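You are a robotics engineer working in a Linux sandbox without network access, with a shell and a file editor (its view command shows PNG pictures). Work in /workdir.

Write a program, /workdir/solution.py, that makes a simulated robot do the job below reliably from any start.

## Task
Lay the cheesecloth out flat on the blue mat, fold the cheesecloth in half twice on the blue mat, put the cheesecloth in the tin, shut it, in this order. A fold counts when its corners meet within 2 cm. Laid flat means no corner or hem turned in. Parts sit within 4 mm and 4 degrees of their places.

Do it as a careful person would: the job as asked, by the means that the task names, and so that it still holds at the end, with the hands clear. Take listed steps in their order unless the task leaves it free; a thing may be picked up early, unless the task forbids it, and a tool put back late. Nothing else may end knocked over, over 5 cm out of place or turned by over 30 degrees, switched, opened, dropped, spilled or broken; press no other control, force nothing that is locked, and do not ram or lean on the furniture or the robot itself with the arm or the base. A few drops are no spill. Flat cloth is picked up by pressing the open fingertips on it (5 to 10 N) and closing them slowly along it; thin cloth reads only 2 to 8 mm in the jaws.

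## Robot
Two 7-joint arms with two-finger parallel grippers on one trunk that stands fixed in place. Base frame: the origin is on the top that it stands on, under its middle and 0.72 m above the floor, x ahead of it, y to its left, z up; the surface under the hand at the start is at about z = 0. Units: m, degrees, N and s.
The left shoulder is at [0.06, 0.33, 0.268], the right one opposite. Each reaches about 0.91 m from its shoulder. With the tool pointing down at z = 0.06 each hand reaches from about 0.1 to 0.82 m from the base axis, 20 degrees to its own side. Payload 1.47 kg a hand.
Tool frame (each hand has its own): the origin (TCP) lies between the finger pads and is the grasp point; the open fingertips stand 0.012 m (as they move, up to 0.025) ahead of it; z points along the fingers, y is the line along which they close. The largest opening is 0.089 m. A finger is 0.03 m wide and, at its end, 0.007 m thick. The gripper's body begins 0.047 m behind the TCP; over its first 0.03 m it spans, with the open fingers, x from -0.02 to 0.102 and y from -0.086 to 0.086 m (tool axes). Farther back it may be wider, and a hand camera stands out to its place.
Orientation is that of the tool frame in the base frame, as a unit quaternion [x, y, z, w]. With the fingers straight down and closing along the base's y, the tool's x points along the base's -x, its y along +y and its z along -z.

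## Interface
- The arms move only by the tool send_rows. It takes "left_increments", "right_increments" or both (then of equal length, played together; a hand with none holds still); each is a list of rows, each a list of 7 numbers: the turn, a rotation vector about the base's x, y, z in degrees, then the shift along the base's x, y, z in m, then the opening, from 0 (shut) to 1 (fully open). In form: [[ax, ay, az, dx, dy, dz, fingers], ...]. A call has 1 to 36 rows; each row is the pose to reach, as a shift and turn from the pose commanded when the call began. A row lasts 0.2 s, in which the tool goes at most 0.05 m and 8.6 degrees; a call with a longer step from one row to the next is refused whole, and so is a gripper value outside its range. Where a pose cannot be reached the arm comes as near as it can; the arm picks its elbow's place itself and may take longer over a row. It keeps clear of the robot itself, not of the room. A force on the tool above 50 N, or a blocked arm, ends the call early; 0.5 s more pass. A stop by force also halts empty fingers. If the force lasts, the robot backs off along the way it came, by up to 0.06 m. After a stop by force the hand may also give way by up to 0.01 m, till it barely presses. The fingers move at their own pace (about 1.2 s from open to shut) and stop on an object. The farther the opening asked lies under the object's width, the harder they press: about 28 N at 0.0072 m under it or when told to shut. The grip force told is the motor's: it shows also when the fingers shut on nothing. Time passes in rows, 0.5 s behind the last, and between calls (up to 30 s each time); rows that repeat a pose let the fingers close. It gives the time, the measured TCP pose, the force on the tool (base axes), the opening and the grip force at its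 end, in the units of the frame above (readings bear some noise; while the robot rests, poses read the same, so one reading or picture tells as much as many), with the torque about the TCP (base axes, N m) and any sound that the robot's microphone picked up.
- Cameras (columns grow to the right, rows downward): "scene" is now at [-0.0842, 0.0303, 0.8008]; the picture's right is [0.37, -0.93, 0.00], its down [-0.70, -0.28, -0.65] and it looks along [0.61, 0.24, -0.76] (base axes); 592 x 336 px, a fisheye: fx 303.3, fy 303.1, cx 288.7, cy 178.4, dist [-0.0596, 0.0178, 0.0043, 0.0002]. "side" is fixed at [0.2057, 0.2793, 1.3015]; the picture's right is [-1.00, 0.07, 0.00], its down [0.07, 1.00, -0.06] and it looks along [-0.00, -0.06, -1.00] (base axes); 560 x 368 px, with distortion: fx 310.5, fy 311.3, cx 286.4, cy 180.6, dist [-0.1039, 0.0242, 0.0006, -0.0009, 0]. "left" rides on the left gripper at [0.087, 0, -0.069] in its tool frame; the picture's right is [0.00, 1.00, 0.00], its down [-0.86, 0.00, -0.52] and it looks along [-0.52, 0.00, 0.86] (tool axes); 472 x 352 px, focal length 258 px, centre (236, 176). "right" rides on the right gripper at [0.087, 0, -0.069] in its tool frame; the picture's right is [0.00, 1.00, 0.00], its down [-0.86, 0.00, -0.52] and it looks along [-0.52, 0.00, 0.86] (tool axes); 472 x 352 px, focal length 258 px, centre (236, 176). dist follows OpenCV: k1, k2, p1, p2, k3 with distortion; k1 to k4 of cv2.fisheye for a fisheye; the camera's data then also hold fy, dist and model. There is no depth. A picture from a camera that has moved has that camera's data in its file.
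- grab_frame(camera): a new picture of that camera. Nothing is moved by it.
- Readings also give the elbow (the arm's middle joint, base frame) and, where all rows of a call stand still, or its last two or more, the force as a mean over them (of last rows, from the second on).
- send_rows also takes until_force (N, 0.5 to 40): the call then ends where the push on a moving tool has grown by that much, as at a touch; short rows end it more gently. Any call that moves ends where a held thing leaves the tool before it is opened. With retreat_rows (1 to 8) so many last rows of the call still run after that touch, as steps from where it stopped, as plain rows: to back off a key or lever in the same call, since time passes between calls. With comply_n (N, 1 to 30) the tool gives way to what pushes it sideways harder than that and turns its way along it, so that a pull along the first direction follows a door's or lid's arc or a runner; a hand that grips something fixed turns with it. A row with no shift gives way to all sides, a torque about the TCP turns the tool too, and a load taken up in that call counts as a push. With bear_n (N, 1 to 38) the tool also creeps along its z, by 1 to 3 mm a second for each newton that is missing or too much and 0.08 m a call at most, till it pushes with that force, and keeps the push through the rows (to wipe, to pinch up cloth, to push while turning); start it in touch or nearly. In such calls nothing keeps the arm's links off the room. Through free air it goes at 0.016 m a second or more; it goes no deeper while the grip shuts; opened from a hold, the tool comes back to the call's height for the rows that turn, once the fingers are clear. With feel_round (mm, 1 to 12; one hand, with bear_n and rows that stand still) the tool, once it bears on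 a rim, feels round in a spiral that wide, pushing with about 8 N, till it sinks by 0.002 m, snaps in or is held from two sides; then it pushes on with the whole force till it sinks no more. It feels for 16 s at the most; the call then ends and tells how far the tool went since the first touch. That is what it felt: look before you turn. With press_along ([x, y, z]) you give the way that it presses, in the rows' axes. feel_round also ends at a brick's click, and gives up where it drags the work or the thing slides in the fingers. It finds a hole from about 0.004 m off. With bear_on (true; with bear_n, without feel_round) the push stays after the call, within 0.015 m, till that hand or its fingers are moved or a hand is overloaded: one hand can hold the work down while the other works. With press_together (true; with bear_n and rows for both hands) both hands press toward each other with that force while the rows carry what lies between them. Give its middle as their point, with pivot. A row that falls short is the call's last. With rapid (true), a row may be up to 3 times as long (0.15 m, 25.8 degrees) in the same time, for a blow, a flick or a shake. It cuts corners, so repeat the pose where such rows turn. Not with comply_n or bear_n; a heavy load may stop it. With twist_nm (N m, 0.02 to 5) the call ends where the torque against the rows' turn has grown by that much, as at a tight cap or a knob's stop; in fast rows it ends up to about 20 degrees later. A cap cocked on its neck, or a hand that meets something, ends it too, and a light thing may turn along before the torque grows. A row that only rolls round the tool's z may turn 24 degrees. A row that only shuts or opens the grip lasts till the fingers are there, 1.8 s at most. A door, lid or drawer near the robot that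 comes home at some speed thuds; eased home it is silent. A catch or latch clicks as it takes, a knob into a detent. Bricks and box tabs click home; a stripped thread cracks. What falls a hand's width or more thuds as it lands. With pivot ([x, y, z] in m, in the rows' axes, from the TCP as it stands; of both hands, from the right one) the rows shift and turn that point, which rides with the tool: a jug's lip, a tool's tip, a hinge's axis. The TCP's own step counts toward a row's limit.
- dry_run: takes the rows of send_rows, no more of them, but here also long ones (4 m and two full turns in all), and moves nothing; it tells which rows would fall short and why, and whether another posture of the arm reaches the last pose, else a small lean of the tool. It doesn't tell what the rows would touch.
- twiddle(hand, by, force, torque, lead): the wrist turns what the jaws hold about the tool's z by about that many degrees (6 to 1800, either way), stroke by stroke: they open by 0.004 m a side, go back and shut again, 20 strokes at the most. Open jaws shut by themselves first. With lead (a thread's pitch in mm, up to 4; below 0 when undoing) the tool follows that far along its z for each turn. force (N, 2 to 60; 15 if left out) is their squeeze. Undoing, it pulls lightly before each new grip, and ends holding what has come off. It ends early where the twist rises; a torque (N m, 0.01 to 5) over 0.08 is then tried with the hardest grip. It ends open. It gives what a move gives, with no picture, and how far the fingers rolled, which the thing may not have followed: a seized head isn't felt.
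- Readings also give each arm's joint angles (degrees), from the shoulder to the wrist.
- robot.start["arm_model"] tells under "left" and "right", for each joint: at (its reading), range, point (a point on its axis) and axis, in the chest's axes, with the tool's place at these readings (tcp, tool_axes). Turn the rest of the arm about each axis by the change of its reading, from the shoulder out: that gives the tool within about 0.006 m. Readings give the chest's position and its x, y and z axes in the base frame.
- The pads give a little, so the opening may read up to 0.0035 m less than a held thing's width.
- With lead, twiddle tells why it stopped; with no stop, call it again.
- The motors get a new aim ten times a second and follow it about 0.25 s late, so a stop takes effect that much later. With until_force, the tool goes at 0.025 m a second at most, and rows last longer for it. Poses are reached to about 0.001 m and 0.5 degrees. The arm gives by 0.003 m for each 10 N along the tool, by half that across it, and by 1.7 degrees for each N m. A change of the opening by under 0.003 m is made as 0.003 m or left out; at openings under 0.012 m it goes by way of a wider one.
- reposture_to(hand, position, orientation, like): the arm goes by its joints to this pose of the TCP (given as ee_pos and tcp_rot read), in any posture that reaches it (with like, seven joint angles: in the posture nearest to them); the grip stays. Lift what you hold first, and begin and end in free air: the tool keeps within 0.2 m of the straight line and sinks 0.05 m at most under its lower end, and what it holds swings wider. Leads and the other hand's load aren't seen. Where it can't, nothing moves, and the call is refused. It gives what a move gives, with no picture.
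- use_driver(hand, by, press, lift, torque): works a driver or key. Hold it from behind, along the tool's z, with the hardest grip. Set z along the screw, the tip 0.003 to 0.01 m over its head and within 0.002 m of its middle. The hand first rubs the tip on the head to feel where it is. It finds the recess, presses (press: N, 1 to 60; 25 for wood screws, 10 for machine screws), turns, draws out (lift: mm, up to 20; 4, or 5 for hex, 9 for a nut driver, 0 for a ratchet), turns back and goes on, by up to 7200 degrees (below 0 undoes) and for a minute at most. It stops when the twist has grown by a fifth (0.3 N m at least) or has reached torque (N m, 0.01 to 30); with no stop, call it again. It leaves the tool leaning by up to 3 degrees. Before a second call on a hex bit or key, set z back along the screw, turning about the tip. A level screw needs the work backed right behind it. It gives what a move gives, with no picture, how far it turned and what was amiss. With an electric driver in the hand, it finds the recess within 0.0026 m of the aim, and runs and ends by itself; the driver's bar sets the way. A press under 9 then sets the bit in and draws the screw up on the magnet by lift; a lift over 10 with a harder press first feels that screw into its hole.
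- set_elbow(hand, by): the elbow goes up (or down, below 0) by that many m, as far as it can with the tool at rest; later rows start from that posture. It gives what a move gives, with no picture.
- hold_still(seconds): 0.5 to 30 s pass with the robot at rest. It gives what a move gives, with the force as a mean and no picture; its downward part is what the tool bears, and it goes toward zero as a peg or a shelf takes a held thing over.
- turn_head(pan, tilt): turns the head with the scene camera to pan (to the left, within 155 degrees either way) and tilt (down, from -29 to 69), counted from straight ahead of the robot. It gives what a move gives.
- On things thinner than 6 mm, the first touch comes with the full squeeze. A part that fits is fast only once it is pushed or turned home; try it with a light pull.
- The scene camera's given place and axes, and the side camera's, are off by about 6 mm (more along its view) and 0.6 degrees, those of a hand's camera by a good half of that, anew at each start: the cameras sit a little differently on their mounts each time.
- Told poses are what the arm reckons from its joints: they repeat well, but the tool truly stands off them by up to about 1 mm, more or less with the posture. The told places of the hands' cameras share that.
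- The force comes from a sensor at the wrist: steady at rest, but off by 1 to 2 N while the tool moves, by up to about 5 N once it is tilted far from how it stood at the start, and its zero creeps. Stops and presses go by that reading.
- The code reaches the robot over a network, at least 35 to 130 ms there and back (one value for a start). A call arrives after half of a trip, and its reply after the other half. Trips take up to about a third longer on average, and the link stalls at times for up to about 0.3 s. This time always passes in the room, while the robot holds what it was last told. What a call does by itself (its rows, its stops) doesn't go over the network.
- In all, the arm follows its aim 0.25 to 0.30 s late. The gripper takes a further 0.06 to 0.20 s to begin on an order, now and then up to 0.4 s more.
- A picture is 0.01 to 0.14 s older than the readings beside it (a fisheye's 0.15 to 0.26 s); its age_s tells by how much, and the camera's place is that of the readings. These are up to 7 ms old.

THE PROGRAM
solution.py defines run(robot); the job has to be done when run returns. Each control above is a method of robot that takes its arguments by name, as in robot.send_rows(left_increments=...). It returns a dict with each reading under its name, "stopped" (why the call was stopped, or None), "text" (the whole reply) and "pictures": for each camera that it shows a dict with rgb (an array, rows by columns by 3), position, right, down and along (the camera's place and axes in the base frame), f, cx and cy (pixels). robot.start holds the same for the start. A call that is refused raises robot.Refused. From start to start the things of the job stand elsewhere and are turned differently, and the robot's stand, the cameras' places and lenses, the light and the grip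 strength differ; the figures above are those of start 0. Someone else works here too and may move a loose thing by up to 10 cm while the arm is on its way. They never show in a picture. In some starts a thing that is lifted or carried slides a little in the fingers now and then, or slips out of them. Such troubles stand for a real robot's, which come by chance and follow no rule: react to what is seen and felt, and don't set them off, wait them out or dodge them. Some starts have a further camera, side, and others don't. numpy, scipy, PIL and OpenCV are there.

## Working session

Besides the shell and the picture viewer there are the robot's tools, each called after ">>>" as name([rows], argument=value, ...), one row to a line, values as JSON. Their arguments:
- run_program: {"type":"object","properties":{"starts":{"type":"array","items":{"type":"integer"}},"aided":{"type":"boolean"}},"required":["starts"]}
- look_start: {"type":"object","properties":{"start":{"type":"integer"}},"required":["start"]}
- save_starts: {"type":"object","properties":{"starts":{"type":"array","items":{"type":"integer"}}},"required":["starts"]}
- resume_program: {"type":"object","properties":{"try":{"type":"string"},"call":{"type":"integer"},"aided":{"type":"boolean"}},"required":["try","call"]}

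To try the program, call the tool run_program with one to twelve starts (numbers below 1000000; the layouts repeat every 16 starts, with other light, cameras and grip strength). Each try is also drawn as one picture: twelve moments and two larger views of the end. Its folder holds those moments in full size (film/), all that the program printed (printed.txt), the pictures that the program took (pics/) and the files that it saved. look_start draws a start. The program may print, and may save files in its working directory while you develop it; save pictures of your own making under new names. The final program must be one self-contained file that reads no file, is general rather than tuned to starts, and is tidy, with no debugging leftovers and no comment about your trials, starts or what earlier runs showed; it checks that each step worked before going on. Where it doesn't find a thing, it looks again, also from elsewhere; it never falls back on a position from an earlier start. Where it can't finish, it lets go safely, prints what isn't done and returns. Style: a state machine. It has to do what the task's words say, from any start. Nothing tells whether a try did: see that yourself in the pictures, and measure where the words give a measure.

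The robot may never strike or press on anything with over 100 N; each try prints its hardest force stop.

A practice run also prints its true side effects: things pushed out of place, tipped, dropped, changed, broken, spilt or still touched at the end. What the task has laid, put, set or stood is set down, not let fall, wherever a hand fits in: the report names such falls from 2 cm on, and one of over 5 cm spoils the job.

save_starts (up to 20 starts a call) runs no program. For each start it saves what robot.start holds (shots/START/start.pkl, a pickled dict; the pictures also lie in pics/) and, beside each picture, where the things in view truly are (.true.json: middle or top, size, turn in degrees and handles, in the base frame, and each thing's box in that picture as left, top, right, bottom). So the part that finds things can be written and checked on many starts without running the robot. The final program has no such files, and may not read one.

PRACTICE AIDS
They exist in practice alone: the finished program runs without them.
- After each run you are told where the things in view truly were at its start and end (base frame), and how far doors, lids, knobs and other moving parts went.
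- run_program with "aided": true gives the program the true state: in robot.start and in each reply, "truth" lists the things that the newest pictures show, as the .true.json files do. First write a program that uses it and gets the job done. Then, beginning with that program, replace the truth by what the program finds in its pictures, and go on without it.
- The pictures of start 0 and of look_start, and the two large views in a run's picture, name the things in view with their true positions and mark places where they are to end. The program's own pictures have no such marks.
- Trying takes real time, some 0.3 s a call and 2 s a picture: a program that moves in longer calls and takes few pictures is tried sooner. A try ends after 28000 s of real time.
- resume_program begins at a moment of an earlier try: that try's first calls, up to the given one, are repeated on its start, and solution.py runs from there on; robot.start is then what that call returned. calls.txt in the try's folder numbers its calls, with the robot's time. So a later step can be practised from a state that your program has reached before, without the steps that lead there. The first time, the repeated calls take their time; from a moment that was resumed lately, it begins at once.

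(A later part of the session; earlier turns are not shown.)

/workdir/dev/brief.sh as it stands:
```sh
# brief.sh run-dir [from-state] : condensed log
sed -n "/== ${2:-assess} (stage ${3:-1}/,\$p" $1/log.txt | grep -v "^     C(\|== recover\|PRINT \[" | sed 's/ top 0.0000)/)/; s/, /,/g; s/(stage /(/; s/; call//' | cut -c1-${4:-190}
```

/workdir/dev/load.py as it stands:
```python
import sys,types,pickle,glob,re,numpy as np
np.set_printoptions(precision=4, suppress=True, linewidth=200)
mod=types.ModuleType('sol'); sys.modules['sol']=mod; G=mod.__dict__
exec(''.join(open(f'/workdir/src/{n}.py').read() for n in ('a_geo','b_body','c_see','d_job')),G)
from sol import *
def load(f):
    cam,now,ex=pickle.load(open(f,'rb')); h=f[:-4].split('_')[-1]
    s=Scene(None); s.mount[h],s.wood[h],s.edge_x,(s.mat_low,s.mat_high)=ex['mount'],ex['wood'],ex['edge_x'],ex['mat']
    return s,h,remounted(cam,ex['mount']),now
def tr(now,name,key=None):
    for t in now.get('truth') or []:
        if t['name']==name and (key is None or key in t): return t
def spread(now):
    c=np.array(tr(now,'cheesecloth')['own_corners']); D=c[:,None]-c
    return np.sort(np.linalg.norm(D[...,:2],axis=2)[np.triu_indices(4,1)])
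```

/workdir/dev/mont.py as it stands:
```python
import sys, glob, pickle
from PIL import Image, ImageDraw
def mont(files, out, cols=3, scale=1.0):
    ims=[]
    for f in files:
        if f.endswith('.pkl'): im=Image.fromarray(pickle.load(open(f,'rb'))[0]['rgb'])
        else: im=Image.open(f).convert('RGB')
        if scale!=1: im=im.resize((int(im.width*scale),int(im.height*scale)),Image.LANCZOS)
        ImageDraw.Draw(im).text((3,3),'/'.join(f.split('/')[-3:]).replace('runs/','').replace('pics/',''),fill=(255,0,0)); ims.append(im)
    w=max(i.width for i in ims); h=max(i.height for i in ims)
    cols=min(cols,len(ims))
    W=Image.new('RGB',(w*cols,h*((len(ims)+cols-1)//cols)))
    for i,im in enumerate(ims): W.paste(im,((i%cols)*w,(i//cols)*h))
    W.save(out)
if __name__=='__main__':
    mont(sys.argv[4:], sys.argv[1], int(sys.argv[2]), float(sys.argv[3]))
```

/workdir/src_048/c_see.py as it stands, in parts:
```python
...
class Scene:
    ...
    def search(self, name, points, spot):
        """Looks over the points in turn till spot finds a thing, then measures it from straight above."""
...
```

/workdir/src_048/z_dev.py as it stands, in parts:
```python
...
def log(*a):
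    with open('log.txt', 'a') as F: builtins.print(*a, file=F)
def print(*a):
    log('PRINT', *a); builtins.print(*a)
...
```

```bash
cd /workdir; for d in runs/049_start22[7-9] runs/049_start23*; do echo "=== $d"; grep -E "^RES|^PRINT|== (lay|mend|fold|stow)|assess own|crease|  B\(|span" $d/log.txt | awk '/== lay/{p=1} p' | grep -v "^RES carry" | sed -E -e 's/hand \[[^]]*\] \[[^]]* (0\.[0-9]+) *\]/z\1/' -e 's/ -?[0-9.]+ \[[^]]*\]$//' -e 's/^RES //' -e 's/, /,/g' -e 's/ top 0.0000//' -e 's/ sides.*//' | cut -c1-150 | awk '/PRINT assess/{n++} n<1' | head -48; done
```

```text
=== runs/049_start227
107.2 == lay (stage 0; call 48)
     span 0.213
130.0 pic 13 assess own [[0.147,0.363,0.004],[0.44,0.378,0.004],[0.441,0.085,0.013],[0.151,0.079,0.004]] open 0.98 top 0.017
     B([0.2939 0.2284] yaw 1.3 0.3028 x 0.2969) fill 0.959 sight 1.00
     crease 0.000 blunt 0.014
130.0 == fold_once (stage 1; call 59)
     span 0.265
freed z0.004 [[12,-4,0],[9,-298,11],[6,-298,0]] 2D 298 3D 298 g 0.0493 0.0486
172.0 pic 14 assess own [[0.434,0.386,0.004],[0.446,0.382,0.004],[0.443,0.088,0.015],[0.44,0.088,0.004]] open 0.5 top 0.019
     B([0.3703 0.2358] yaw 89.8 0.3080 x 0.1577) fill 0.960 sight 1.00
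     crease 0.000 blunt 0.009
strip z0.004 [[12,-4,0],[9,-298,11],[6,-298,0]] 2D 298 3D 298 g 0.089 0.089
172.0 == fold_twice (stage 2; call 76)
     B([0.3644 0.208 ] yaw 88.5 0.2441 x 0.1711) fill 0.694 sight 0.50
rub lr z0.004 [[12,-5,0],[10,-265,5],[3,-264,0]] 2D 265 3D 265 g 0.0064 0.0109
freed z0.004 [[12,-5,0],[6,-287,5],[1,-285,0]] 2D 287 3D 287 g 0.0493 0.0483
PRINT fold_twice: the edge has rolled up
197.4 pic 16 assess own [[0.44,0.389,0.004],[0.452,0.384,0.004],[0.446,0.102,0.009],[0.441,0.104,0.004]] open 0.49 top 0.019
     B([0.3737 0.2463] yaw 89.2 0.2974 x 0.1576) fill 0.962 sight 1.00
     crease 0.000 blunt 0.011
strip z0.004 [[12,-5,0],[6,-287,5],[1,-285,0]] 2D 287 3D 287 g 0.089 0.0883
197.4 == fold_twice (stage 2; call 91)
     B([0.3667 0.2246] yaw 89.4 0.2514 x 0.1704) fill 0.682 sight 0.51
rub lr z0.004 [[12,-5,0],[8,-252,12],[3,-250,1]] 2D 252 3D 252 g 0.0035 0.0038
     B([0.3672 0.3102] yaw 179.2 0.1727 x 0.1716) fill 0.647 sight 0.67
presmooth z0.004 [[12,-2,0],[16,21,8],[18,-2,19]] 2D 26 3D 28 g 0.0397 0.0397
rub l z0.004 [[12,-2,0],[16,21,8],[21,-4,22]] 2D 26 3D 31 g 0.0416 0.0397
rub l z0.004 [[9,-5,0],[16,12,17],[17,-10,22]] 2D 22 3D 30 g 0.0547 0.0397
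folded z0.004 [[11,-3,0],[16,22,8],[20,3,15]] 2D 27 3D 28 g 0.0403 0.0397
241.5 pic 20 assess own [[0.442,0.423,0.004],[0.453,0.42,0.004],[0.458,0.445,0.012],[0.462,0.426,0.019]] open 0.27 top 0.021
     B([0.3889 0.3643] yaw 99.6 0.1701 x 0.1624) fill 0.919 sight 1.00
=== runs/049_start228
132.4 == lay (stage 0; call 60)
     span 0.213
155.4 pic 13 assess own [[0.201,0.371,0.004],[0.474,0.352,0.035],[0.496,0.081,0.004],[0.202,0.081,0.004]] open 0.99 top 0.035
     B([0.3495 0.2283] yaw 0.0 0.3010 x 0.2950) fill 0.972 sight 1.00
     crease 0.002 blunt 0.023
155.4 == mend (stage 1; call 72)
rub l z0.004 [[288,-4,25],[290,-294,0],[-3,-292,0]] 2D 413 3D 413 g 0.0672 0.0884
rub l z0.004 [[252,-39,23],[289,-293,0],[-4,-289,0]] 2D 412 3D 412 g 0.0124 0.0884
rub l z0.004 [[299,7,0],[291,-292,0],[-2,-290,0]] 2D 423 3D 423 g 0.0852 0.0884
182.9 pic 14 assess own [[0.211,0.379,0.004],[0.503,0.376,0.025],[0.502,0.087,0.004],[0.209,0.089,0.004]] open 0.99 top 0.025
     B([0.3591 0.2359] yaw 179.8 0.3011 x 0.2992) fill 0.968 sight 1.00
     crease 0.000 blunt 0.009
182.9 == fold_once (stage 1; call 84)
     span 0.279
freed z0.007 [[0,-9,22],[6,-296,-3],[-1,-298,-3]] 2D 298 3D 298 g 0.0488 0.0488
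221.4 pic 15 assess own [[0.446,0.374,0.007],[0.446,0.365,0.029],[0.452,0.078,0.004],[0.445,0.076,0.004]] open 0.5 top 0.029
     B([0.3774 0.224 ] yaw 89.4 0.3081 x 0.1579) fill 0.959 sight 1.00
     crease 0.000 blunt 0.013
strip z0.007 [[0,-9,22],[6,-296,-3],[-1,-298,-3]] 2D 298 3D 298 g 0.0888 0.0888
221.4 == fold_twice (stage 2; call 101)
     B([0.3693 0.1996] yaw 89.5 0.2470 x 0.1709) fill 0.666 sight 0.48
rub lr z0.008 [[0,-9,21],[1,-267,22],[-6,-263,-4]] 2D 267 3D 268 g 0.0092 0.0036
freed z0.008 [[0,-9,21],[0,-284,13],[-9,-265,-4]] 2D 284 3D 284 g 0.0484 0.0492
PRINT fold_twice: the edge has rolled up
246.0 pic 17 assess own [[0.45,0.369,0.008],[0.45,0.36,0.029],[0.45,0.085,0.021],[0.441,0.104,0.004]] open 0.48 top 0.029
     B([0.3797 0.2249] yaw 88.8 0.2989 x 0.1585) fill 0.959 sight 1.00
     crease 0.008 blunt 0.013
strip z0.008 [[0,-9,21],[0,-284,13],[-9,-265,-4]] 2D 284 3D 284 g 0.0884 0.0888
246.0 == fold_twice (stage 2; call 116)
     B([0.3713 0.2053] yaw 88.2 0.2380 x 0.1720) fill 0.639 sight 0.47
rub lr z0.007 [[-1,-10,22],[1,-254,38],[-9,-248,5]] 2D 254 3D 257 g 0.004 0.004
     B([0.375  0.2971] yaw 178.8 0.1688 x 0.1622) fill 0.636 sight 0.65
presmooth z0.004 [[5,4,1],[5,14,2],[-6,8,17]] 2D 15 3D 20 g 0.0396 0.0396
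rub l z0.004 [[5,4,2],[4,14,9],[-3,3,20]] 2D 15 3D 20 g 0.0416 0.0396
rub l z0.004 [[5,4,2],[7,14,3],[-2,4,20]] 2D 16 3D 22 g 0.0428 0.0396
folded z0.004 [[5,4,1],[6,15,2],[0,13,16]] 2D 16 3D 21 g 0.0412 0.0396
286.1 pic 21 assess own [[0.456,0.384,0.004],[0.461,0.388,0.005],[0.462,0.399,0.006],[0.456,0.397,0.02]] open 0.26 top 0.027
     B([0.3925 0.3247] yaw 1.9 0.1598 x 0.1593) fill 0.948 sight 1.00
     crease 0.000 blunt 0.012
     crease 0.000 blunt 0.012
286.1 == stow (stage 3; call 142)
     B([0.387 0.313] yaw 91.3 0.1718 x 0.1696) fill 0.876 sight 0.76
rub l z0.004 [[5,4,1],[6,15,2],[0,13,16]] 2D 16 3D 21 g 0.0668 0.0888
freed z0.004 [[4,0,2],[8,10,7],[-1,7,22]] 2D 13 3D 23 g 0.0716 0.0888
PRINT stow: the edge has rolled up
309.4 pic 24 assess own [[0.455,0.388,0.004],[0.459,0.388,0.006],[0.463,0.398,0.011],[0.454,0.395,0.026]] open 0.26 top 0.028
     B([0.3921 0.3233] yaw 1.9 0.1592 x 0.1583) fill 0.948 sight 1.00
     crease 0.000 blunt 0.010
=== runs/049_start229
107.9 == lay (stage 0; call 48)
     span 0.213
130.1 pic 13 assess own [[0.201,0.362,0.008],[0.495,0.373,0.004],[0.493,0.078,0.004],[0.2,0.08,0.004]] open 0.99 top 0.019
     B([0.348  0.2238] yaw 180.0 0.3040 x 0.2960) fill 0.965 sight 1.00
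     crease 0.000 blunt 0.011
130.1 == fold_once (stage 1; call 59)
     span 0.280
freed z0.004 [[5,-3,2],[6,-298,2],[1,-298,0]] 2D 298 3D 298 g 0.0493 0.0493
170.6 pic 14 assess own [[0.447,0.379,0.004],[0.452,0.376,0.006],[0.453,0.081,0.006],[0.448,0.081,0.004]] open 0.51 top 0.018
     B([0.3773 0.2275] yaw 89.8 0.3020 x 0.1596) fill 0.963 sight 1.00
     crease 0.000 blunt 0.009
strip z0.004 [[5,-3,2],[6,-298,2],[1,-298,0]] 2D 298 3D 298 g 0.0887 0.0887
170.6 == fold_twice (stage 2; call 76)
     B([0.3718 0.2071] yaw 89.5 0.2540 x 0.1680) fill 0.718 sight 0.52
rub lr z0.004 [[5,-3,2],[2,-260,2],[-3,-259,-1]] 2D 260 3D 260 g 0.0061 0.0048
     B([0.374  0.2963] yaw 0.0 0.1680 x 0.1610) fill 0.676 sight 0.67
presmooth z0.004 [[4,-4,2],[6,-6,15],[1,-14,17]] 2D 14 3D 22 g 0.0405 0.0401
rub l z0.003 [[4,-4,1],[7,-2,2],[4,-7,3]] 2D 8 3D 9 g 0.0415 0.0401
rub l z0.004 [[4,-4,0],[6,-3,1],[3,-7,2]] 2D 8 3D 8 g 0.049 0.0401
folded z0.004 [[6,-2,2],[7,-2,13],[-2,-17,6]] 2D 17 3D 19 g 0.0408 0.0401
214.6 pic 18 assess own [[0.463,0.381,0.004],[0.469,0.379,0.006],[0.47,0.379,0.017],[0.461,0.364,0.01]] open 0.26 top 0.03
     B([0.3975 0.3143] yaw 180.0 0.1590 x 0.1510) fill 0.935 sight 1.00
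     crease 0.021 blunt 0.013
     crease 0.021 blunt 0.013
=== runs/049_start230
107.8 == lay (stage 0; call 48)
     span 0.213
132.1 pic 13 assess own [[0.2,0.32,0.009],[0.492,0.327,0.004],[0.498,0.032,0.004],[0.206,0.028,0.004]] open 1.0 top 0.012
     B([0.3502 0.1783] yaw 1.0 0.3007 x 0.2970) fill 0.977 sight 1.00
     crease 0.000 blunt 0.008
132.1 == fold_once (stage 1; call 59)
     span 0.280
freed z0.004 [[4,-2,1],[5,-298,1],[-2,-298,0]] 2D 298 3D 298 g 0.0488 0.0484
174.6 pic 14 assess own [[0.448,0.323,0.004],[0.452,0.321,0.005],[0.453,0.025,0.005],[0.446,0.025,0.004]] open 0.52 top 0.018
     B([0.3775 0.1728] yaw 89.6 0.3061 x 0.1592) fill 0.966 sight 1.00
     crease 0.000 blunt 0.009
strip z0.004 [[4,-2,1],[5,-298,1],[-2,-298,0]] 2D 298 3D 298 g 0.0888 0.0884
174.6 == fold_twice (stage 2; call 77)
     B([0.3714 0.1507] yaw 89.2 0.2530 x 0.1702) fill 0.695 sight 0.50
rub lr z0.004 [[4,-3,1],[6,-263,7],[-2,-262,0]] 2D 263 3D 263 g 0.0081 0.012
freed z0.004 [[4,-2,1],[4,-285,2],[-3,-286,0]] 2D 286 3D 286 g 0.0491 0.0484
PRINT fold_twice: the edge has rolled up
199.7 pic 16 assess own [[0.45,0.319,0.004],[0.454,0.317,0.005],[0.454,0.034,0.006],[0.447,0.033,0.004]] open 0.5 top 0.017
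     B([0.3785 0.1733] yaw 89.6 0.2990 x 0.1590) fill 0.965 sight 1.00
     crease 0.000 blunt 0.011
strip z0.004 [[4,-2,1],[4,-285,2],[-3,-286,0]] 2D 286 3D 286 g 0.0888 0.0884
199.7 == fold_twice (stage 2; call 92)
     B([0.3731 0.1528] yaw 89.5 0.2556 x 0.1683) fill 0.689 sight 0.50
rub lr z0.004 [[3,-2,1],[5,-251,7],[-2,-250,1]] 2D 251 3D 251 g 0.004 0.0072
     B([0.3735 0.2378] yaw 90.0 0.1770 x 0.1690) fill 0.676 sight 0.66
presmooth z0.004 [[3,-1,0],[6,5,16],[2,-13,17]] 2D 18 3D 21 g 0.0396 0.04
rub l z0.004 [[4,-1,0],[7,9,4],[4,-8,9]] 2D 17 3D 18 g 0.042 0.04
rub l z0.004 [[3,-2,0],[8,8,1],[5,-5,3]] 2D 13 3D 13 g 0.0612 0.04
folded z0.004 [[4,-2,0],[5,7,9],[5,-10,6]] 2D 17 3D 17 g 0.04 0.04
244.6 pic 20 assess own [[0.46,0.327,0.004],[0.464,0.325,0.004],[0.465,0.334,0.013],[0.465,0.317,0.01]] open 0.26 top 0.023
     B([0.3955 0.2633] yaw 90.0 0.1600 x 0.1570) fill 0.946 sight 1.00
     crease 0.009 blunt 0.013
     crease 0.009 blunt 0.013
244.6 == stow (stage 3; call 118)
     B([0.3917 0.2528] yaw 89.0 0.1681 x 0.1632) fill 0.863 sight 0.73
rub l z0.004 [[4,-2,0],[5,7,9],[5,-10,6]] 2D 17 3D 17 g 0.084 0.0888
freed z0.004 [[1,3,1],[1,7,16],[-2,-1,5]] 2D 9 3D 17 g 0.0712 0.0888
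PRINT stow: the edge has rolled up
264.8 pic 23 assess own [[0.467,0.329,0.004],[0.468,0.332,0.005],[0.468,0.336,0.02],[0.465,0.328,0.009]] open 0.26 top 0.022
     B([0.3943 0.2642] yaw 91.2 0.1602 x 0.1576) fill 0.942 sight 1.00
     crease 0.003 blunt 0.011
     crease 0.003 blunt 0.011
264.8 == stow (stage 3; call 130)
     B([0.3924 0.2525] yaw 87.6 0.1687 x 0.1609) fill 0.863 sight 0.74
rub l z0.004 [[1,3,1],[1,7,16],[-2,-1,5]] 2D 9 3D 17 g 0.0676 0.0888
freed z0.005 [[0,6,0],[-2,17,8],[-5,2,5]] 2D 17 3D 19 g 0.0709 0.0888
PRINT stow: the edge has rolled up
285.5 pic 26 assess own [[0.467,0.333,0.005],[0.467,0.339,0.005],[0.465,0.35,0.013],[0.462,0.335,0.01]] open 0.26 top 0.023
=== runs/049_start231
99.3 == lay (stage 0; call 48)
     span 0.213
124.2 pic 13 assess own [[0.144,0.376,0.004],[0.439,0.38,0.006],[0.446,0.088,0.004],[0.151,0.083,0.004]] open 0.99 top 0.011
     B([0.2958 0.2328] yaw 0.9 0.3023 x 0.2977) fill 0.977 sight 1.00
     crease 0.000 blunt 0.007
124.2 == fold_once (stage 1; call 60)
     span 0.266
freed z0.006 [[5,-4,3],[9,-297,1],[0,-298,-2]] 2D 298 3D 298 g 0.0483 0.0483
162.0 pic 14 assess own [[0.44,0.384,0.006],[0.445,0.38,0.009],[0.449,0.087,0.007],[0.44,0.086,0.004]] open 0.51 top 0.019
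     B([0.3718 0.2346] yaw 90.2 0.3090 x 0.1587) fill 0.961 sight 1.00
     crease 0.000 blunt 0.010
strip z0.006 [[5,-4,3],[9,-297,1],[0,-298,-2]] 2D 298 3D 298 g 0.0886 0.0886
162.0 == fold_twice (stage 2; call 77)
     B([0.3643 0.2066] yaw 89.1 0.2440 x 0.1724) fill 0.699 sight 0.50
rub lr z0.006 [[6,-4,2],[6,-260,1],[-3,-260,-2]] 2D 260 3D 260 g 0.0063 0.0035
     B([0.3662 0.3003] yaw 178.2 0.1756 x 0.1680) fill 0.652 sight 0.63
presmooth z0.006 [[4,-3,4],[7,-2,7],[-2,-9,14]] 2D 11 3D 17 g 0.0399 0.0395
rub l z0.003 [[5,-3,1],[7,-1,1],[-1,-5,3]] 2D 9 3D 9 g 0.042 0.0395
rub l z0.003 [[5,-4,1],[6,-3,1],[1,-4,2]] 2D 7 3D 7 g 0.0497 0.0395
folded z0.005 [[5,-4,1],[6,-1,3],[-3,-5,5]] 2D 10 3D 10 g 0.0403 0.0395
204.4 pic 18 assess own [[0.451,0.375,0.005],[0.456,0.371,0.006],[0.457,0.374,0.008],[0.448,0.37,0.01]] open 0.26 top 0.029
     B([0.3798 0.3208] yaw 170.7 0.1590 x 0.1550) fill 0.944 sight 1.00
     crease 0.000 blunt 0.017
     crease 0.000 blunt 0.017
204.4 == stow (stage 3; call 103)
     B([0.3723 0.3148] yaw 169.1 0.1690 x 0.1603) fill 0.867 sight 0.75
rub l z0.005 [[5,-4,1],[6,-1,3],[-3,-5,5]] 2D 10 3D 10 g 0.064 0.0886
freed z0.006 [[8,-4,3],[10,-8,10],[-5,-9,10]] 2D 15 3D 16 g 0.0717 0.0886
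PRINT stow: the edge has rolled up
223.9 pic 21 assess own [[0.452,0.383,0.006],[0.46,0.379,0.009],[0.462,0.375,0.016],[0.447,0.374,0.016]] open 0.25 top 0.03
     B([0.378  0.3209] yaw 172.0 0.1584 x 0.1552) fill 0.950 sight 1.00
     crease 0.000 blunt 0.011
     crease 0.000 blunt 0.011
223.9 == stow (stage 3; call 115)
     B([0.37   0.3179] yaw 174.1 0.1668 x 0.1572) fill 0.895 sight 0.77
rub l z0.007 [[7,-2,2],[9,-6,9],[-6,-7,10]] 2D 15 3D 16 g 0.0497 0.0886
freed z0.008 [[8,-2,3],[6,-2,13],[-1,-5,12]] 2D 9 3D 14 g 0.0707 0.0886
PRINT stow: the edge has rolled up
242.9 pic 24 assess own [[0.454,0.381,0.008],[0.462,0.379,0.011],[0.46,0.379,0.021],[0.453,0.376,0.02]] open 0.25 top 0.03
     B([0.3785 0.3222] yaw 172.7 0.1581 x 0.1562) fill 0.942 sight 1.00
     crease 0.000 blunt 0.010
     crease 0.000 blunt 0.010
242.9 == stow (stage 3; call 127)
     B([0.3701 0.3183] yaw 174.4 0.1661 x 0.1577) fill 0.897 sight 0.78
rub l z0.008 [[8,-2,3],[6,-2,13],[-1,-5,12]] 2D 9 3D 14 g 0.0595 0.0886
freed z0.005 [[7,-1,8],[3,-1,19],[0,-9,15]] 2D 11 3D 19 g 0.0711 0.0886
PRINT stow: the edge has rolled up
260.2 pic 27 assess own [[0.455,0.383,0.005],[0.462,0.382,0.013],[0.458,0.382,0.024],[0.455,0.374,0.02]] open 0.26 top 0.03
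=== runs/049_start232
103.2 == lay (stage 0; call 46)
     span 0.213
127.8 pic 12 assess own [[0.146,0.355,0.007],[0.439,0.378,0.004],[0.444,0.082,0.004],[0.151,0.081,0.004]] open 0.96 top 0.02
     B([0.2954 0.2272] yaw 0.8 0.3038 x 0.2953) fill 0.943 sight 1.00
     crease 0.001 blunt 0.020
127.8 == mend (stage 1; call 58)
rub l z0.01 [[295,1,-6],[296,-292,-6],[1,-292,-6]] 2D 416 3D 416 g 0.0676 0.0888
rub l z0.008 [[290,64,-4],[305,-233,-4],[8,-232,-4]] 2D 409 3D 409 g 0.0115 0.0888
rub l z0.012 [[287,22,-8],[298,-274,-8],[1,-273,-8]] 2D 411 3D 411 g 0.0848 0.0888
156.2 pic 13 assess own [[0.144,0.359,0.012],[0.431,0.381,0.004],[0.442,0.085,0.004],[0.145,0.086,0.004]] open 0.97 top 0.017
     B([0.292 0.229] yaw 1.2 0.3010 x 0.2954) fill 0.946 sight 1.00
     crease 0.011 blunt 0.015
156.2 == mend (stage 1; call 70)
rub r z0.012 [[288,22,-8],[298,-274,-8],[2,-273,-8]] 2D 411 3D 411 g 0.0848 0.0676
rub r z0.012 [[288,22,-8],[281,-269,-8],[20,-274,-8]] 2D 399 3D 399 g 0.0848 0.012
rub r z0.012 [[289,21,-8],[297,-276,-8],[3,-277,-8]] 2D 413 3D 413 g 0.0848 0.0857
175.7 pic 14 assess own [[0.144,0.358,0.012],[0.433,0.379,0.004],[0.442,0.082,0.004],[0.146,0.081,0.004]] open 0.97 top 0.017
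     B([0.2912 0.2273] yaw 0.8 0.3004 x 0.2969) fill 0.959 sight 1.00
     crease 0.006 blunt 0.014
175.7 == fold_once (stage 1; call 79)
     span 0.267
freed z0.004 [[6,-2,1],[8,-298,1],[3,-298,0]] 2D 298 3D 298 g 0.0483 0.0487
214.5 pic 15 assess own [[0.439,0.383,0.004],[0.445,0.381,0.005],[0.447,0.085,0.005],[0.442,0.085,0.004]] open 0.53 top 0.018
     B([0.37   0.2329] yaw 90.0 0.3050 x 0.1580) fill 0.967 sight 1.00
     crease 0.000 blunt 0.008
strip z0.004 [[6,-2,1],[8,-298,1],[3,-298,0]] 2D 298 3D 298 g 0.0884 0.0888
214.5 == fold_twice (stage 2; call 96)
     B([0.3643 0.2072] yaw 89.4 0.2470 x 0.1690) fill 0.707 sight 0.50
rub lr z0.004 [[7,-1,1],[9,-262,5],[3,-261,0]] 2D 262 3D 262 g 0.0067 0.0048
     B([0.3645 0.3029] yaw 90.0 0.1770 x 0.1690) fill 0.668 sight 0.66
presmooth z0.004 [[6,-2,0],[9,-8,13],[6,-13,15]] 2D 14 3D 21 g 0.0403 0.0397
rub l z0.004 [[6,-2,0],[10,-5,1],[7,-10,3]] 2D 12 3D 13 g 0.042 0.0397
rub l z0.004 [[6,-1,1],[8,-4,2],[9,-7,3]] 2D 11 3D 12 g 0.0531 0.0397
folded z0.004 [[6,-1,2],[5,-2,9],[3,-14,5]] 2D 14 3D 15 g 0.0399 0.0397
255.8 pic 19 assess own [[0.453,0.388,0.004],[0.459,0.387,0.006],[0.458,0.386,0.013],[0.456,0.374,0.009]] open 0.26 top 0.025
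     B([0.3841 0.3271] yaw 173.4 0.1598 x 0.1519) fill 0.931 sight 1.00
     crease 0.022 blunt 0.017
     crease 0.022 blunt 0.017
```

```bash
cd /workdir; cat > dev/t30.py <<'EOF'
from load import *
for d in sorted(sum((glob.glob(f'/workdir/runs/{g}') for g in sys.argv[1:]),[])):
    L=open(d+'/log.txt').read().split('\n')
    ow=lambda l: np.array(eval(re.search(r'own (\[\[.*\]\])',l).group(1)))
    idx=[k for k,l in enumerate(L) if '== fold_twice' in l]
    par=[l for l in L if l.startswith('RES edge')]
    for i in idx:
        j=next((k for k in range(i+1,len(L)) if ' == ' in L[k]),None)
        if j is None: continue
        seg=L[i:j]; g=[float(l.split()[1])*1e3 for l in seg if l.startswith('     scoop')][:2]
        if not g: continue
        before=ow([l for l in L[:i] if 'own [' in l][-1]); o=np.argsort(before[:,1])
        after=next((ow(l) for l in L[j:] if 'assess own [' in l),None)
        if after is None: continue
        pre=[l for l in seg if l.startswith('RES presmooth') or l.startswith('RES swept')]
        if pre:
            c=np.vstack([[0,0,0],eval(re.search(r'\] (\[\[.*\]\]) 2D',pre[0]).group(1))])/1e3
        else: c=after
        b=c[o[2:]].mean(0); t=c[o[:2]]; t=t[np.argsort(-before[o[:2],0])]
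        print(d[14:],'%4.1f %4.1f'%tuple(g),'h',(before[o[:2],2].max()*1e3).round(),'LAIDBACK' if any('PRINT' in l for l in seg) else ((t-b)*1e3).round().astype(int).tolist(),par[0][9:] if par else '')
EOF
cd dev; python3 t30.py '034_*' '035_*' '037_*' '043_*' '049_*'; cd ..; grep -n "gather" runs/049_start230/moves.txt | cut -c1-330 | head -12
```

```text
034_start150  6.5  4.3 h 5.0 [[1, 3, 2], [-3, 0, 4]] 
034_start151 10.8  5.9 h 7.0 [[2, -23, 5], [-8, 4, 3]] 
034_start152  6.4  4.4 h 8.0 [[2, 4, 2], [-3, -4, 12]] 
034_start153 10.4 11.1 h 8.0 [[1, -3, 12], [3, -32, 7]] 
034_start154  3.8  3.5 h 13.0 [[2, 1, 2], [-10, 4, 3]] 
034_start155  6.8 11.9 h 8.0 [[-10, -7, 2], [-17, -5, 6]] 
034_start157 10.5 11.2 h 6.0 [[-6, 4, 6], [-12, -6, 17]] 
034_start158 10.9  6.1 h 8.0 [[-3, 2, 2], [-59, -110, 6]] 
034_start159  9.2  2.9 h 11.0 [[-4, 0, 2], [-104, -146, 8]] 
034_start162  6.4  6.4 h 8.0 [[0, -5, 14], [3, 4, 4]] 
034_start163  5.2  4.4 h 6.0 [[0, 4, 2], [-8, 3, 4]] 
035_start164  4.3  5.0 h 6.0 [[-2, 10, 2], [-2, 8, 5]] 
035_start165  6.5 10.7 h 6.0 [[2, -2, 2], [-8, -4, 6]] 
035_start166  3.9  2.8 h 4.0 [[8, -3, 2], [-17, -37, 17]] 
035_start167  4.4  2.9 h 6.0 [[-1, 1, 2], [-9, 0, 5]] 
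035_start168  6.4 11.2 h 15.0 [[5, 0, 3], [0, -7, 4]] 
035_start169  6.0  3.3 h 5.0 [[1, 5, 9], [-9, -11, 17]] 
035_start170  4.8  4.4 h 4.0 [[-3, 4, 4], [-3, 5, 6]] 
035_start173  4.3  5.6 h 7.0 [[1, 8, 5], [-24, -8, 15]] 
035_start174  4.5  3.5 h 5.0 [[0, 4, 2], [-14, -3, 13]] 
037_start176  3.5 10.4 h 4.0 LAIDBACK 
037_start178  3.6  5.2 h 19.0 LAIDBACK 
037_start179  3.6 11.5 h 12.0 LAIDBACK 
037_start180  5.9  9.9 h 4.0 [[4, 2, 8], [3, 0, 13]] 
037_start183  3.6 11.2 h 6.0 [[5, 5, 5], [7, -12, 5]] 
037_start184  4.0  4.4 h 6.0 [[4, 1, 5], [0, -4, 6]] 
037_start185  3.6  3.6 h 10.0 LAIDBACK 
037_start189  4.6 10.5 h 11.0 [[2, 2, 2], [-29, -10, 24]] 
037_start190  3.6  3.6 h 8.0 LAIDBACK 
043_start208  4.1  4.1 h 10.0 [[17, 11, 12], [8, -2, 16]] False 0.052 12 0.014 0.02
043_start209  6.9  6.0 h 14.0 [[5, 26, 0], [9, 12, 15]] True 0.04 12 0.014 0.02
043_start210  4.0  4.4 h 5.0 [[6, 9, 14], [-1, -4, 15]] False 0.052 0 0.017 0.012
043_start211  5.3  9.2 h 10.0 LAIDBACK True 0.052 12 0.014 0.02
043_start211  6.0  7.5 h 12.0 [[19, 32, 2], [8, 9, 32]] True 0.052 12 0.014 0.02
043_start212  4.3  4.1 h 5.0 [[12, 2, 14], [-5, -25, 18]] False 0.04 12 0.014 0.02
043_start212  4.1  4.1 h 19.0 [[4, -2, 11], [-1, -10, 20]] False 0.04 12 0.014 0.02
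043_start213  4.4  3.6 h 12.0 [[4, 26, 4], [6, 8, 14]] True 0.052 0 0.017 0.012
043_start214  4.4  4.1 h 5.0 [[9, 14, 13], [-12, 7, 15]] False 0.052 12 0.014 0.02
043_start215 10.3  4.8 h 6.0 LAIDBACK True 0.04 12 0.014 0.02
043_start215  4.1  4.8 h 14.0 [[14, 12, 6], [4, 1, 15]] True 0.04 12 0.014 0.02
043_start216  4.7  4.7 h 9.0 [[6, 18, 8], [2, 3, 16]] False 0.052 0 0.017 0.012
043_start217  4.8  4.5 h 6.0 [[5, 21, 10], [-4, 8, 20]] True 0.052 12 0.014 0.02
043_start219  4.8  3.9 h 13.0 [[12, 18, 6], [3, 4, 16]] True 0.052 0 0.017 0.012
049_start221  6.4 10.3 h 8.0 LAIDBACK 
049_start221  4.8  8.4 h 13.0 LAIDBACK 
049_start221  4.8  4.8 h 17.0 [[2, 8, 14], [-15, -8, 5]] 
049_start221  7.3  7.9 h 4.0 [[14, 5, 7], [13, -8, 16]] 
049_start222 10.0  4.0 h 14.0 LAIDBACK 
049_start222  4.0  4.0 h 16.0 [[4, 3, 14], [-2, -13, 17]] 
049_start223  6.0  4.8 h 4.0 [[11, -4, 17], [8, -32, 21]] 
049_start224  7.2  4.6 h 5.0 [[6, -3, 12], [0, -10, 15]] 
049_start225  6.7  4.1 h 10.0 [[2, 0, 13], [-2, -10, 15]] 
049_start225  7.8  4.1 h 7.0 [[4, 1, 2], [-5, -16, 16]] 
049_start227  6.4 10.9 h 15.0 LAIDBACK 
049_start227  3.5  3.8 h 9.0 [[10, 22, 8], [12, -1, 19]] 
049_start227  4.5  3.5 h 7.0 [[8, 24, 4], [-16, -5, 20]] 
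049_start228  9.2  3.6 h 4.0 LAIDBACK 
049_start228  4.0  4.0 h 21.0 [[2, 12, 2], [-8, 6, 16]] 
049_start229  6.1  4.8 h 6.0 [[4, -4, 14], [-1, -12, 16]] 
049_start230  8.1 12.0 h 5.0 LAIDBACK 
049_start230  4.0  7.2 h 6.0 [[5, 6, 16], [0, -12, 17]] 
049_start231  6.3  3.5 h 7.0 [[5, 0, 5], [-4, -8, 12]] 
049_start232  6.7  4.8 h 5.0 [[6, -7, 13], [3, -12, 15]] 
049_start232  6.1  2.3 h 9.0 [[18, 0, -2], [26, -40, 24]] 
121:251.0 +3.3 send_rows move<hover<gather<stow | l [0.4581 0.3287 0.0607] -135 [0. 0.] g88.4 J[-36, 0, 36, 143, -1, 36, 46] F[-0.2, -0.3, 0.0]
122:251.0 +0.0 grab_frame picture<camera<moved_by<gather<stow
123:252.4 +1.4 send_rows move<gather<stow | l [0.4584 0.3272 0.0115] -135 [-0.  0.] g88.4 J[-34, 10, 33, 144, -12, 28, 54] F[-0.1, -0.3, -0.2]
124:255.3 +2.9 send_rows rub<gather<stow | l [ 0.4608  0.3267 -0.0034] -135 [0. 0.] g84.0 J[-32, 13, 31, 143, -15, 26, 57] F[-0.2, -0.3, -0.2] stopped in row 7 (left hand): the held thing left the tool; the commanded pose is now the measured one
133:271.2 +3.3 reposture_to reposture<hover<gather<stow | l [0.4558 0.33   0.1005] -134 [-0. -0.] g88.8 J[1, -5, -2, 141, 0, 44, 46] F[-0.4, -0.2, 0.0]
134:272.2 +1.0 send_rows move<hover<gather<stow | l [0.456  0.3303 0.0614] -134 [-0.  0.] g88.8 J[1, 0, -1, 143, 0, 37, 47] F[-0.4, 0.0, -0.1]
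135:272.2 +0.0 grab_frame picture<camera<moved_by<gather<stow
136:273.7 +1.5 send_rows move<gather<stow | l [0.4564 0.3303 0.011 ] -134 [ 0. -0.] g88.8 J[1, 8, -1, 144, 1, 28, 45] F[-0.1, -0.2, 0.4]
137:277.1 +3.4 send_rows rub<gather<stow | l [ 0.4591  0.3304 -0.0008] -134 [-0.  0.] g67.6 J[1, 11, -1, 144, 0, 26, 46] F[-0.5, -0.2, -0.1] stopped in row 9 (left hand): the held thing left the tool; the commanded pose is now the measured one
145:291.9 +3.3 reposture_to reposture<hover<gather<stow | l [0.4554 0.3373 0.1012] -133 [0. 0.] g88.8 J[1, -5, -2, 141, 0, 44, 46] F[-0.5, -0.3, 0.1]
146:292.7 +0.8 send_rows move<hover<gather<stow | l [0.4561 0.3367 0.0614] -133 [0. 0.] g88.8 J[1, 0, -2, 143, 0, 37, 46] F[-0.2, -0.4, 0.2]
147:292.7 +0.0 grab_frame picture<camera<moved_by<gather<stow
```

```bash
cd /workdir; for d in runs/049_start226 runs/049_start223; do echo "=== $d"; awk '/== fold_once/{exit} {print}' $d/log.txt | grep -vE "calib|survey|room" | sed -E -e 's/, /,/g' -e 's/ top 0.0000//' -e 's/ sides.*//' | cut -c1-170 | grep -v "^     C(" | head -90; done
```

```text
=== runs/049_start226
32.6 == assess (stage 0; call 18)
37.6 pic 9 assess own [[0.134,-0.193,0.004],[0.153,-0.105,0.001],[0.207,-0.071,0.001],[0.358,-0.258,0.002]] open 0.36 top 0.054
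     B([ 0.2493 -0.1781] yaw 164.2 0.2535 x 0.1808) fill 0.717 sight 1.00
37.6 == take_heap (stage 0; call 21)
     pinch {'right': 0.0027}
52.2 == draw_out (stage 0; call 26)
60.6 == take_trailing_corner (stage 0; call 28)
63.9 pic 10 take_trailing_corner own [[0.38,-0.062,0.001],[0.254,0.013,0.005],[0.468,0.021,0.001],[0.342,-0.243,0.009]] open 0.48 top 0.04
     B([ 0.3226 -0.0662] yaw 73.3 0.2515 x 0.2290) fill 0.614 sight 0.78
     pinch {'left': 0.0027}
     span 0.331
84.7 == draw_out (stage 0; call 40)
92.3 == take_trailing_corner (stage 0; call 42)
95.4 pic 11 take_trailing_corner own [[0.356,-0.083,0.001],[0.246,0.076,0.004],[0.458,0.024,0.001],[0.342,-0.242,0.011]] open 0.45 top 0.039
     B([ 0.3149 -0.058 ] yaw 71.1 0.2591 x 0.2324) fill 0.561 sight 0.78
     pinch {'left': 0.0036}
     span 0.324
115.5 == draw_out (stage 0; call 54)
123.1 == take_trailing_corner (stage 0; call 56)
126.2 pic 12 take_trailing_corner own [[0.392,-0.054,0.001],[0.296,0.079,0.004],[0.346,0.016,0.003],[0.343,-0.241,0.01]] open 0.38 top 0.039
     B([ 0.3345 -0.073 ] yaw 90.0 0.3340 x 0.1470) fill 0.571 sight 0.74
     pinch {'left': 0.0032}
     span 0.313
145.9 == draw_out (stage 0; call 67)
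153.1 == take_trailing_corner (stage 0; call 69)
156.4 pic 13 take_trailing_corner own [[0.363,0.163,0.004],[0.36,0.38,0.006],[0.327,0.361,0.004],[0.465,0.107,0.007]] open 0.35 top 0.049
     B([0.385  0.2178] yaw 86.3 0.2443 x 0.1776) fill 0.616 sight 0.84
     pinch {'right': 0.0032}
     span 0.296
187.5 == draw_out (stage 0; call 82)
195.1 == take_trailing_corner (stage 0; call 84)
198.2 pic 14 take_trailing_corner own [[0.363,-0.068,0.001],[0.326,0.098,0.026],[0.378,-0.001,0.001],[0.348,-0.241,0.012]] open 0.46 top 0.043
     B([ 0.3469 -0.0723] yaw 64.9 0.3076 x 0.2128) fill 0.574 sight 0.77
     pinch {'left': 0.0027}
     span 0.332
227.1 == draw_out (stage 0; call 96)
234.7 == take_trailing_corner (stage 0; call 98)
237.8 pic 15 take_trailing_corner own [[0.363,-0.065,0.001],[0.328,0.103,0.008],[0.359,-0.002,0.001],[0.349,-0.243,0.012]] open 0.43 top 0.042
     B([ 0.3404 -0.0677] yaw 69.6 0.3162 x 0.1958) fill 0.554 sight 0.77
     pinch {'left': 0.0027}
     span 0.344
254.7 == halve (stage 0; call 106)
264.6 == take_side_corner (stage 0; call 110)
266.7 pic 16 take_side_corner own [[0.299,-0.058,0.012],[0.444,0.186,0.004],[0.328,0.03,0.001],[0.477,-0.178,0.003]] open 0.51 top 0.03
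     B([ 0.4381 -0.0271] yaw 149.4 0.2435 x 0.2000) fill 0.675 sight 0.58
     pinch {'left': 0.0024}
277.8 == lay (stage 0; call 116)
     span 0.187
PRINT lay: the hands do not hold the ends of one hem
282.0 == recover (stage 0; call 118)
290.8 == assess (stage 0; call 122)
295.5 pic 17 assess own [[0.325,0.282,0.012],[0.312,0.3,0.004],[0.322,0.044,0.002],[0.336,0.059,0.026]] open 0.38 top 0.047
     B([0.3655 0.1788] yaw 94.5 0.2706 x 0.1432) fill 0.898 sight 1.00
295.5 == take_heap (stage 0; call 125)
     pinch {'right': 0.004}
309.3 == draw_out (stage 0; call 130)
319.6 == take_trailing_corner (stage 0; call 132)
322.6 pic 18 take_trailing_corner own [[0.402,-0.216,0.001],[0.375,-0.12,0.001],[0.315,0.03,0.007],[0.311,0.015,0.003]] open 0.3 top 0.047
     B([ 0.3392 -0.1223] yaw 101.3 0.3059 x 0.1245) fill 0.526 sight 0.67
     pinch {'left': 0.0084}
     span 0.285
343.0 == draw_out (stage 0; call 143)
350.0 == take_trailing_corner (stage 0; call 145)
352.3 pic 19 take_trailing_corner own [[0.313,0.045,0.002],[0.259,0.178,0.005],[0.352,0.386,0.012],[0.336,0.141,0.011]] open 0.34 top 0.037
     B([0.343  0.1866] yaw 67.7 0.2840 x 0.1663) fill 0.601 sight 0.92
     pinch {'right': 0.0052}
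     span 0.338
368.6 == halve (stage 0; call 154)
379.6 == take_side_corner (stage 0; call 158)
381.5 pic 20 take_side_corner own [[0.463,-0.171,0.011],[0.339,-0.047,0.004],[0.471,0.182,0.002],[0.298,0.001,0.004]] open 0.45 top 0.033
     B([ 0.4385 -0.0419] yaw 134.3 0.2565 x 0.1647) fill 0.712 sight 0.57
     pinch {'left': 0.0027}
393.9 == lay (stage 0; call 164)
     span 0.213
411.3 == assess (stage 1; call 171)
417.0 pic 21 assess own [[0.154,0.103,0.004],[0.175,0.304,0.005],[0.438,0.318,0.004],[0.152,0.365,0.006]] open 0.51 top 0.032
     B([0.2784 0.2099] yaw 173.5 0.2934 x 0.2812) fill 0.531 sight 1.00
PRINT assess: the cloth does not lie as it should
PRINT ['assess'] 1518
=== runs/049_start223
30.7 == assess (stage 0; call 18)
35.4 pic 9 assess own [[0.14,-0.136,0.003],[0.178,-0.038,0.001],[0.241,-0.032,0.001],[0.311,-0.211,0.001]] open 0.27 top 0.056
     B([ 0.2067 -0.1517] yaw 108.7 0.2289 x 0.1620) fill 0.662 sight 1.00
35.4 == take_heap (stage 0; call 21)
     pinch {'right': 0.002}
45.9 == draw_out (stage 0; call 26)
53.8 == take_trailing_corner (stage 0; call 28)
56.8 pic 10 take_trailing_corner own [[0.333,0.001,0.001],[0.32,0.085,0.007],[0.399,0.0,0.003],[0.343,-0.249,0.01]] open 0.49 top 0.053
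     B([ 0.3434 -0.0901] yaw 53.4 0.2603 x 0.2556) fill 0.574 sight 0.74
     pinch {'left': 0.0}
71.2 pic 11 take_trailing_corner own [[0.337,0.0,0.001],[0.331,0.08,0.011],[0.402,-0.002,0.003],[0.343,-0.249,0.01]] open 0.48 top 0.053
     B([ 0.3477 -0.0928] yaw 138.8 0.2648 x 0.2494) fill 0.567 sight 0.69
     pinch {'left': 0.0}
80.7 pic 12 take_trailing_corner own [[0.338,-0.001,0.001],[0.335,0.079,0.009],[0.403,-0.003,0.003],[0.342,-0.249,0.01]] open 0.47 top 0.053
     B([ 0.3486 -0.0955] yaw 137.9 0.2635 x 0.2469) fill 0.593 sight 0.67
     pinch {'left': 0.0}
PRINT take_trailing_corner: the corner was missed
90.2 == recover (stage 0; call 49)
101.3 == assess (stage 0; call 55)
102.7 pic 13 assess own [[0.338,-0.001,0.001],[0.337,0.076,0.013],[0.403,-0.004,0.003],[0.367,-0.261,0.002]] open 0.49 top 0.043
     B([ 0.3327 -0.1076] yaw 135.0 0.2666 x 0.1796) fill 0.699 sight 0.74
104.9 pic 14 assess own [[0.338,-0.001,0.001],[0.337,0.076,0.013],[0.403,-0.004,0.003],[0.367,-0.261,0.002]] open 0.49 top 0.043
     B([ 0.3493 -0.0902] yaw 136.9 0.2595 x 0.2381) fill 0.707 sight 1.00
104.9 == take_heap (stage 0; call 59)
     pinch {'right': 0.0027}
118.0 == draw_out (stage 0; call 63)
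127.1 == take_trailing_corner (stage 0; call 65)
130.2 pic 15 take_trailing_corner own [[0.354,0.043,0.004],[0.354,-0.247,0.012],[0.374,-0.002,0.001],[0.312,0.106,0.004]] open 0.5 top 0.037
     B([ 0.327  -0.0365] yaw 131.0 0.2612 x 0.2151) fill 0.706 sight 0.81
     pinch {'left': 0.0027}
     span 0.372
155.3 == draw_out (stage 0; call 77)
162.3 == take_trailing_corner (stage 0; call 79)
164.7 pic 16 take_trailing_corner own [[0.3,0.153,0.004],[0.423,0.017,0.001],[0.307,0.231,0.004],[0.365,0.381,0.015]] open 0.55 top 0.039
     B([0.3662 0.1876] yaw 66.6 0.2713 x 0.2513) fill 0.697 sight 0.86
     pinch {'right': 0.0027}
     span 0.368
184.6 == halve (stage 0; call 88)
194.5 == take_side_corner (stage 0; call 92)
196.5 pic 17 take_side_corner own [[0.29,-0.015,0.01],[0.46,-0.183,0.001],[0.352,0.006,0.003],[0.475,0.187,0.001]] open 0.57 top 0.024
     B([ 0.4356 -0.0485] yaw 134.0 0.2859 x 0.1683) fill 0.715 sight 0.56
     pinch {'left': 0.0032}
208.1 == lay (stage 0; call 98)
     span 0.213
224.1 == assess (stage 1; call 105)
229.5 pic 18 assess own [[0.149,0.36,0.011],[0.154,0.079,0.004],[0.446,0.081,0.004],[0.44,0.378,0.004]] open 0.98 top 0.019
     B([0.2982 0.2256] yaw 1.5 0.3025 x 0.2983) fill 0.954 sight 1.00
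     crease 0.000 blunt 0.012
```

```bash
cd /workdir; python3 dev/mont.py pics/m.png 4 1.0 runs/049_start226/p01[0-6]*.pkl runs/049_start226/p020*.pkl runs/049_start226/p021*.pkl runs/049_start223/p01[01]*.pkl runs/049_start223/p023*.pkl; grep -A3 "pic 1[0-2] " runs/049_start223/log.txt | cut -c1-150
```

```text
56.8 pic 10 take_trailing_corner own [[0.333, 0.001, 0.001], [0.32, 0.085, 0.007], [0.399, 0.0, 0.003], [0.343, -0.249, 0.01]] open 0.49 top 0.053
     B([ 0.3434 -0.0901] yaw 53.4 0.2603 x 0.2556 top 0.0000) fill 0.574 sight 0.74 sides [0.204 0.158 0.268 0.249]
     C([ 0.4796 -0.0459] ang 87 out 8 run 75,174 sc 0.97)
     C([0.3202 0.0853] ang 96 out 98 run 164,218 sc 0.90)
--
71.2 pic 11 take_trailing_corner own [[0.337, 0.0, 0.001], [0.331, 0.08, 0.011], [0.402, -0.002, 0.003], [0.343, -0.249, 0.01]] open 0.48 top 0.053
     B([ 0.3477 -0.0928] yaw 138.8 0.2648 x 0.2494 top 0.0000) fill 0.567 sight 0.69 sides [0.197 0.158 0.269 0.25 ]
     C([ 0.4811 -0.0489] ang 87 out 8 run 75,174 sc 0.97)
     C([0.3304 0.0805] ang 98 out 95 run 61,146 sc 0.83)
--
80.7 pic 12 take_trailing_corner own [[0.338, -0.001, 0.001], [0.335, 0.079, 0.009], [0.403, -0.003, 0.003], [0.342, -0.249, 0.01]] open 0.47 top 0.05
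     B([ 0.3486 -0.0955] yaw 137.9 0.2635 x 0.2469 top 0.0000) fill 0.593 sight 0.67 sides [0.194 0.161 0.269 0.25 ]
     C([ 0.4811 -0.0525] ang 86 out 7 run 70,174 sc 0.96)
     C([0.3344 0.0781] ang 96 out 91 run 174,206 sc 0.91)
```

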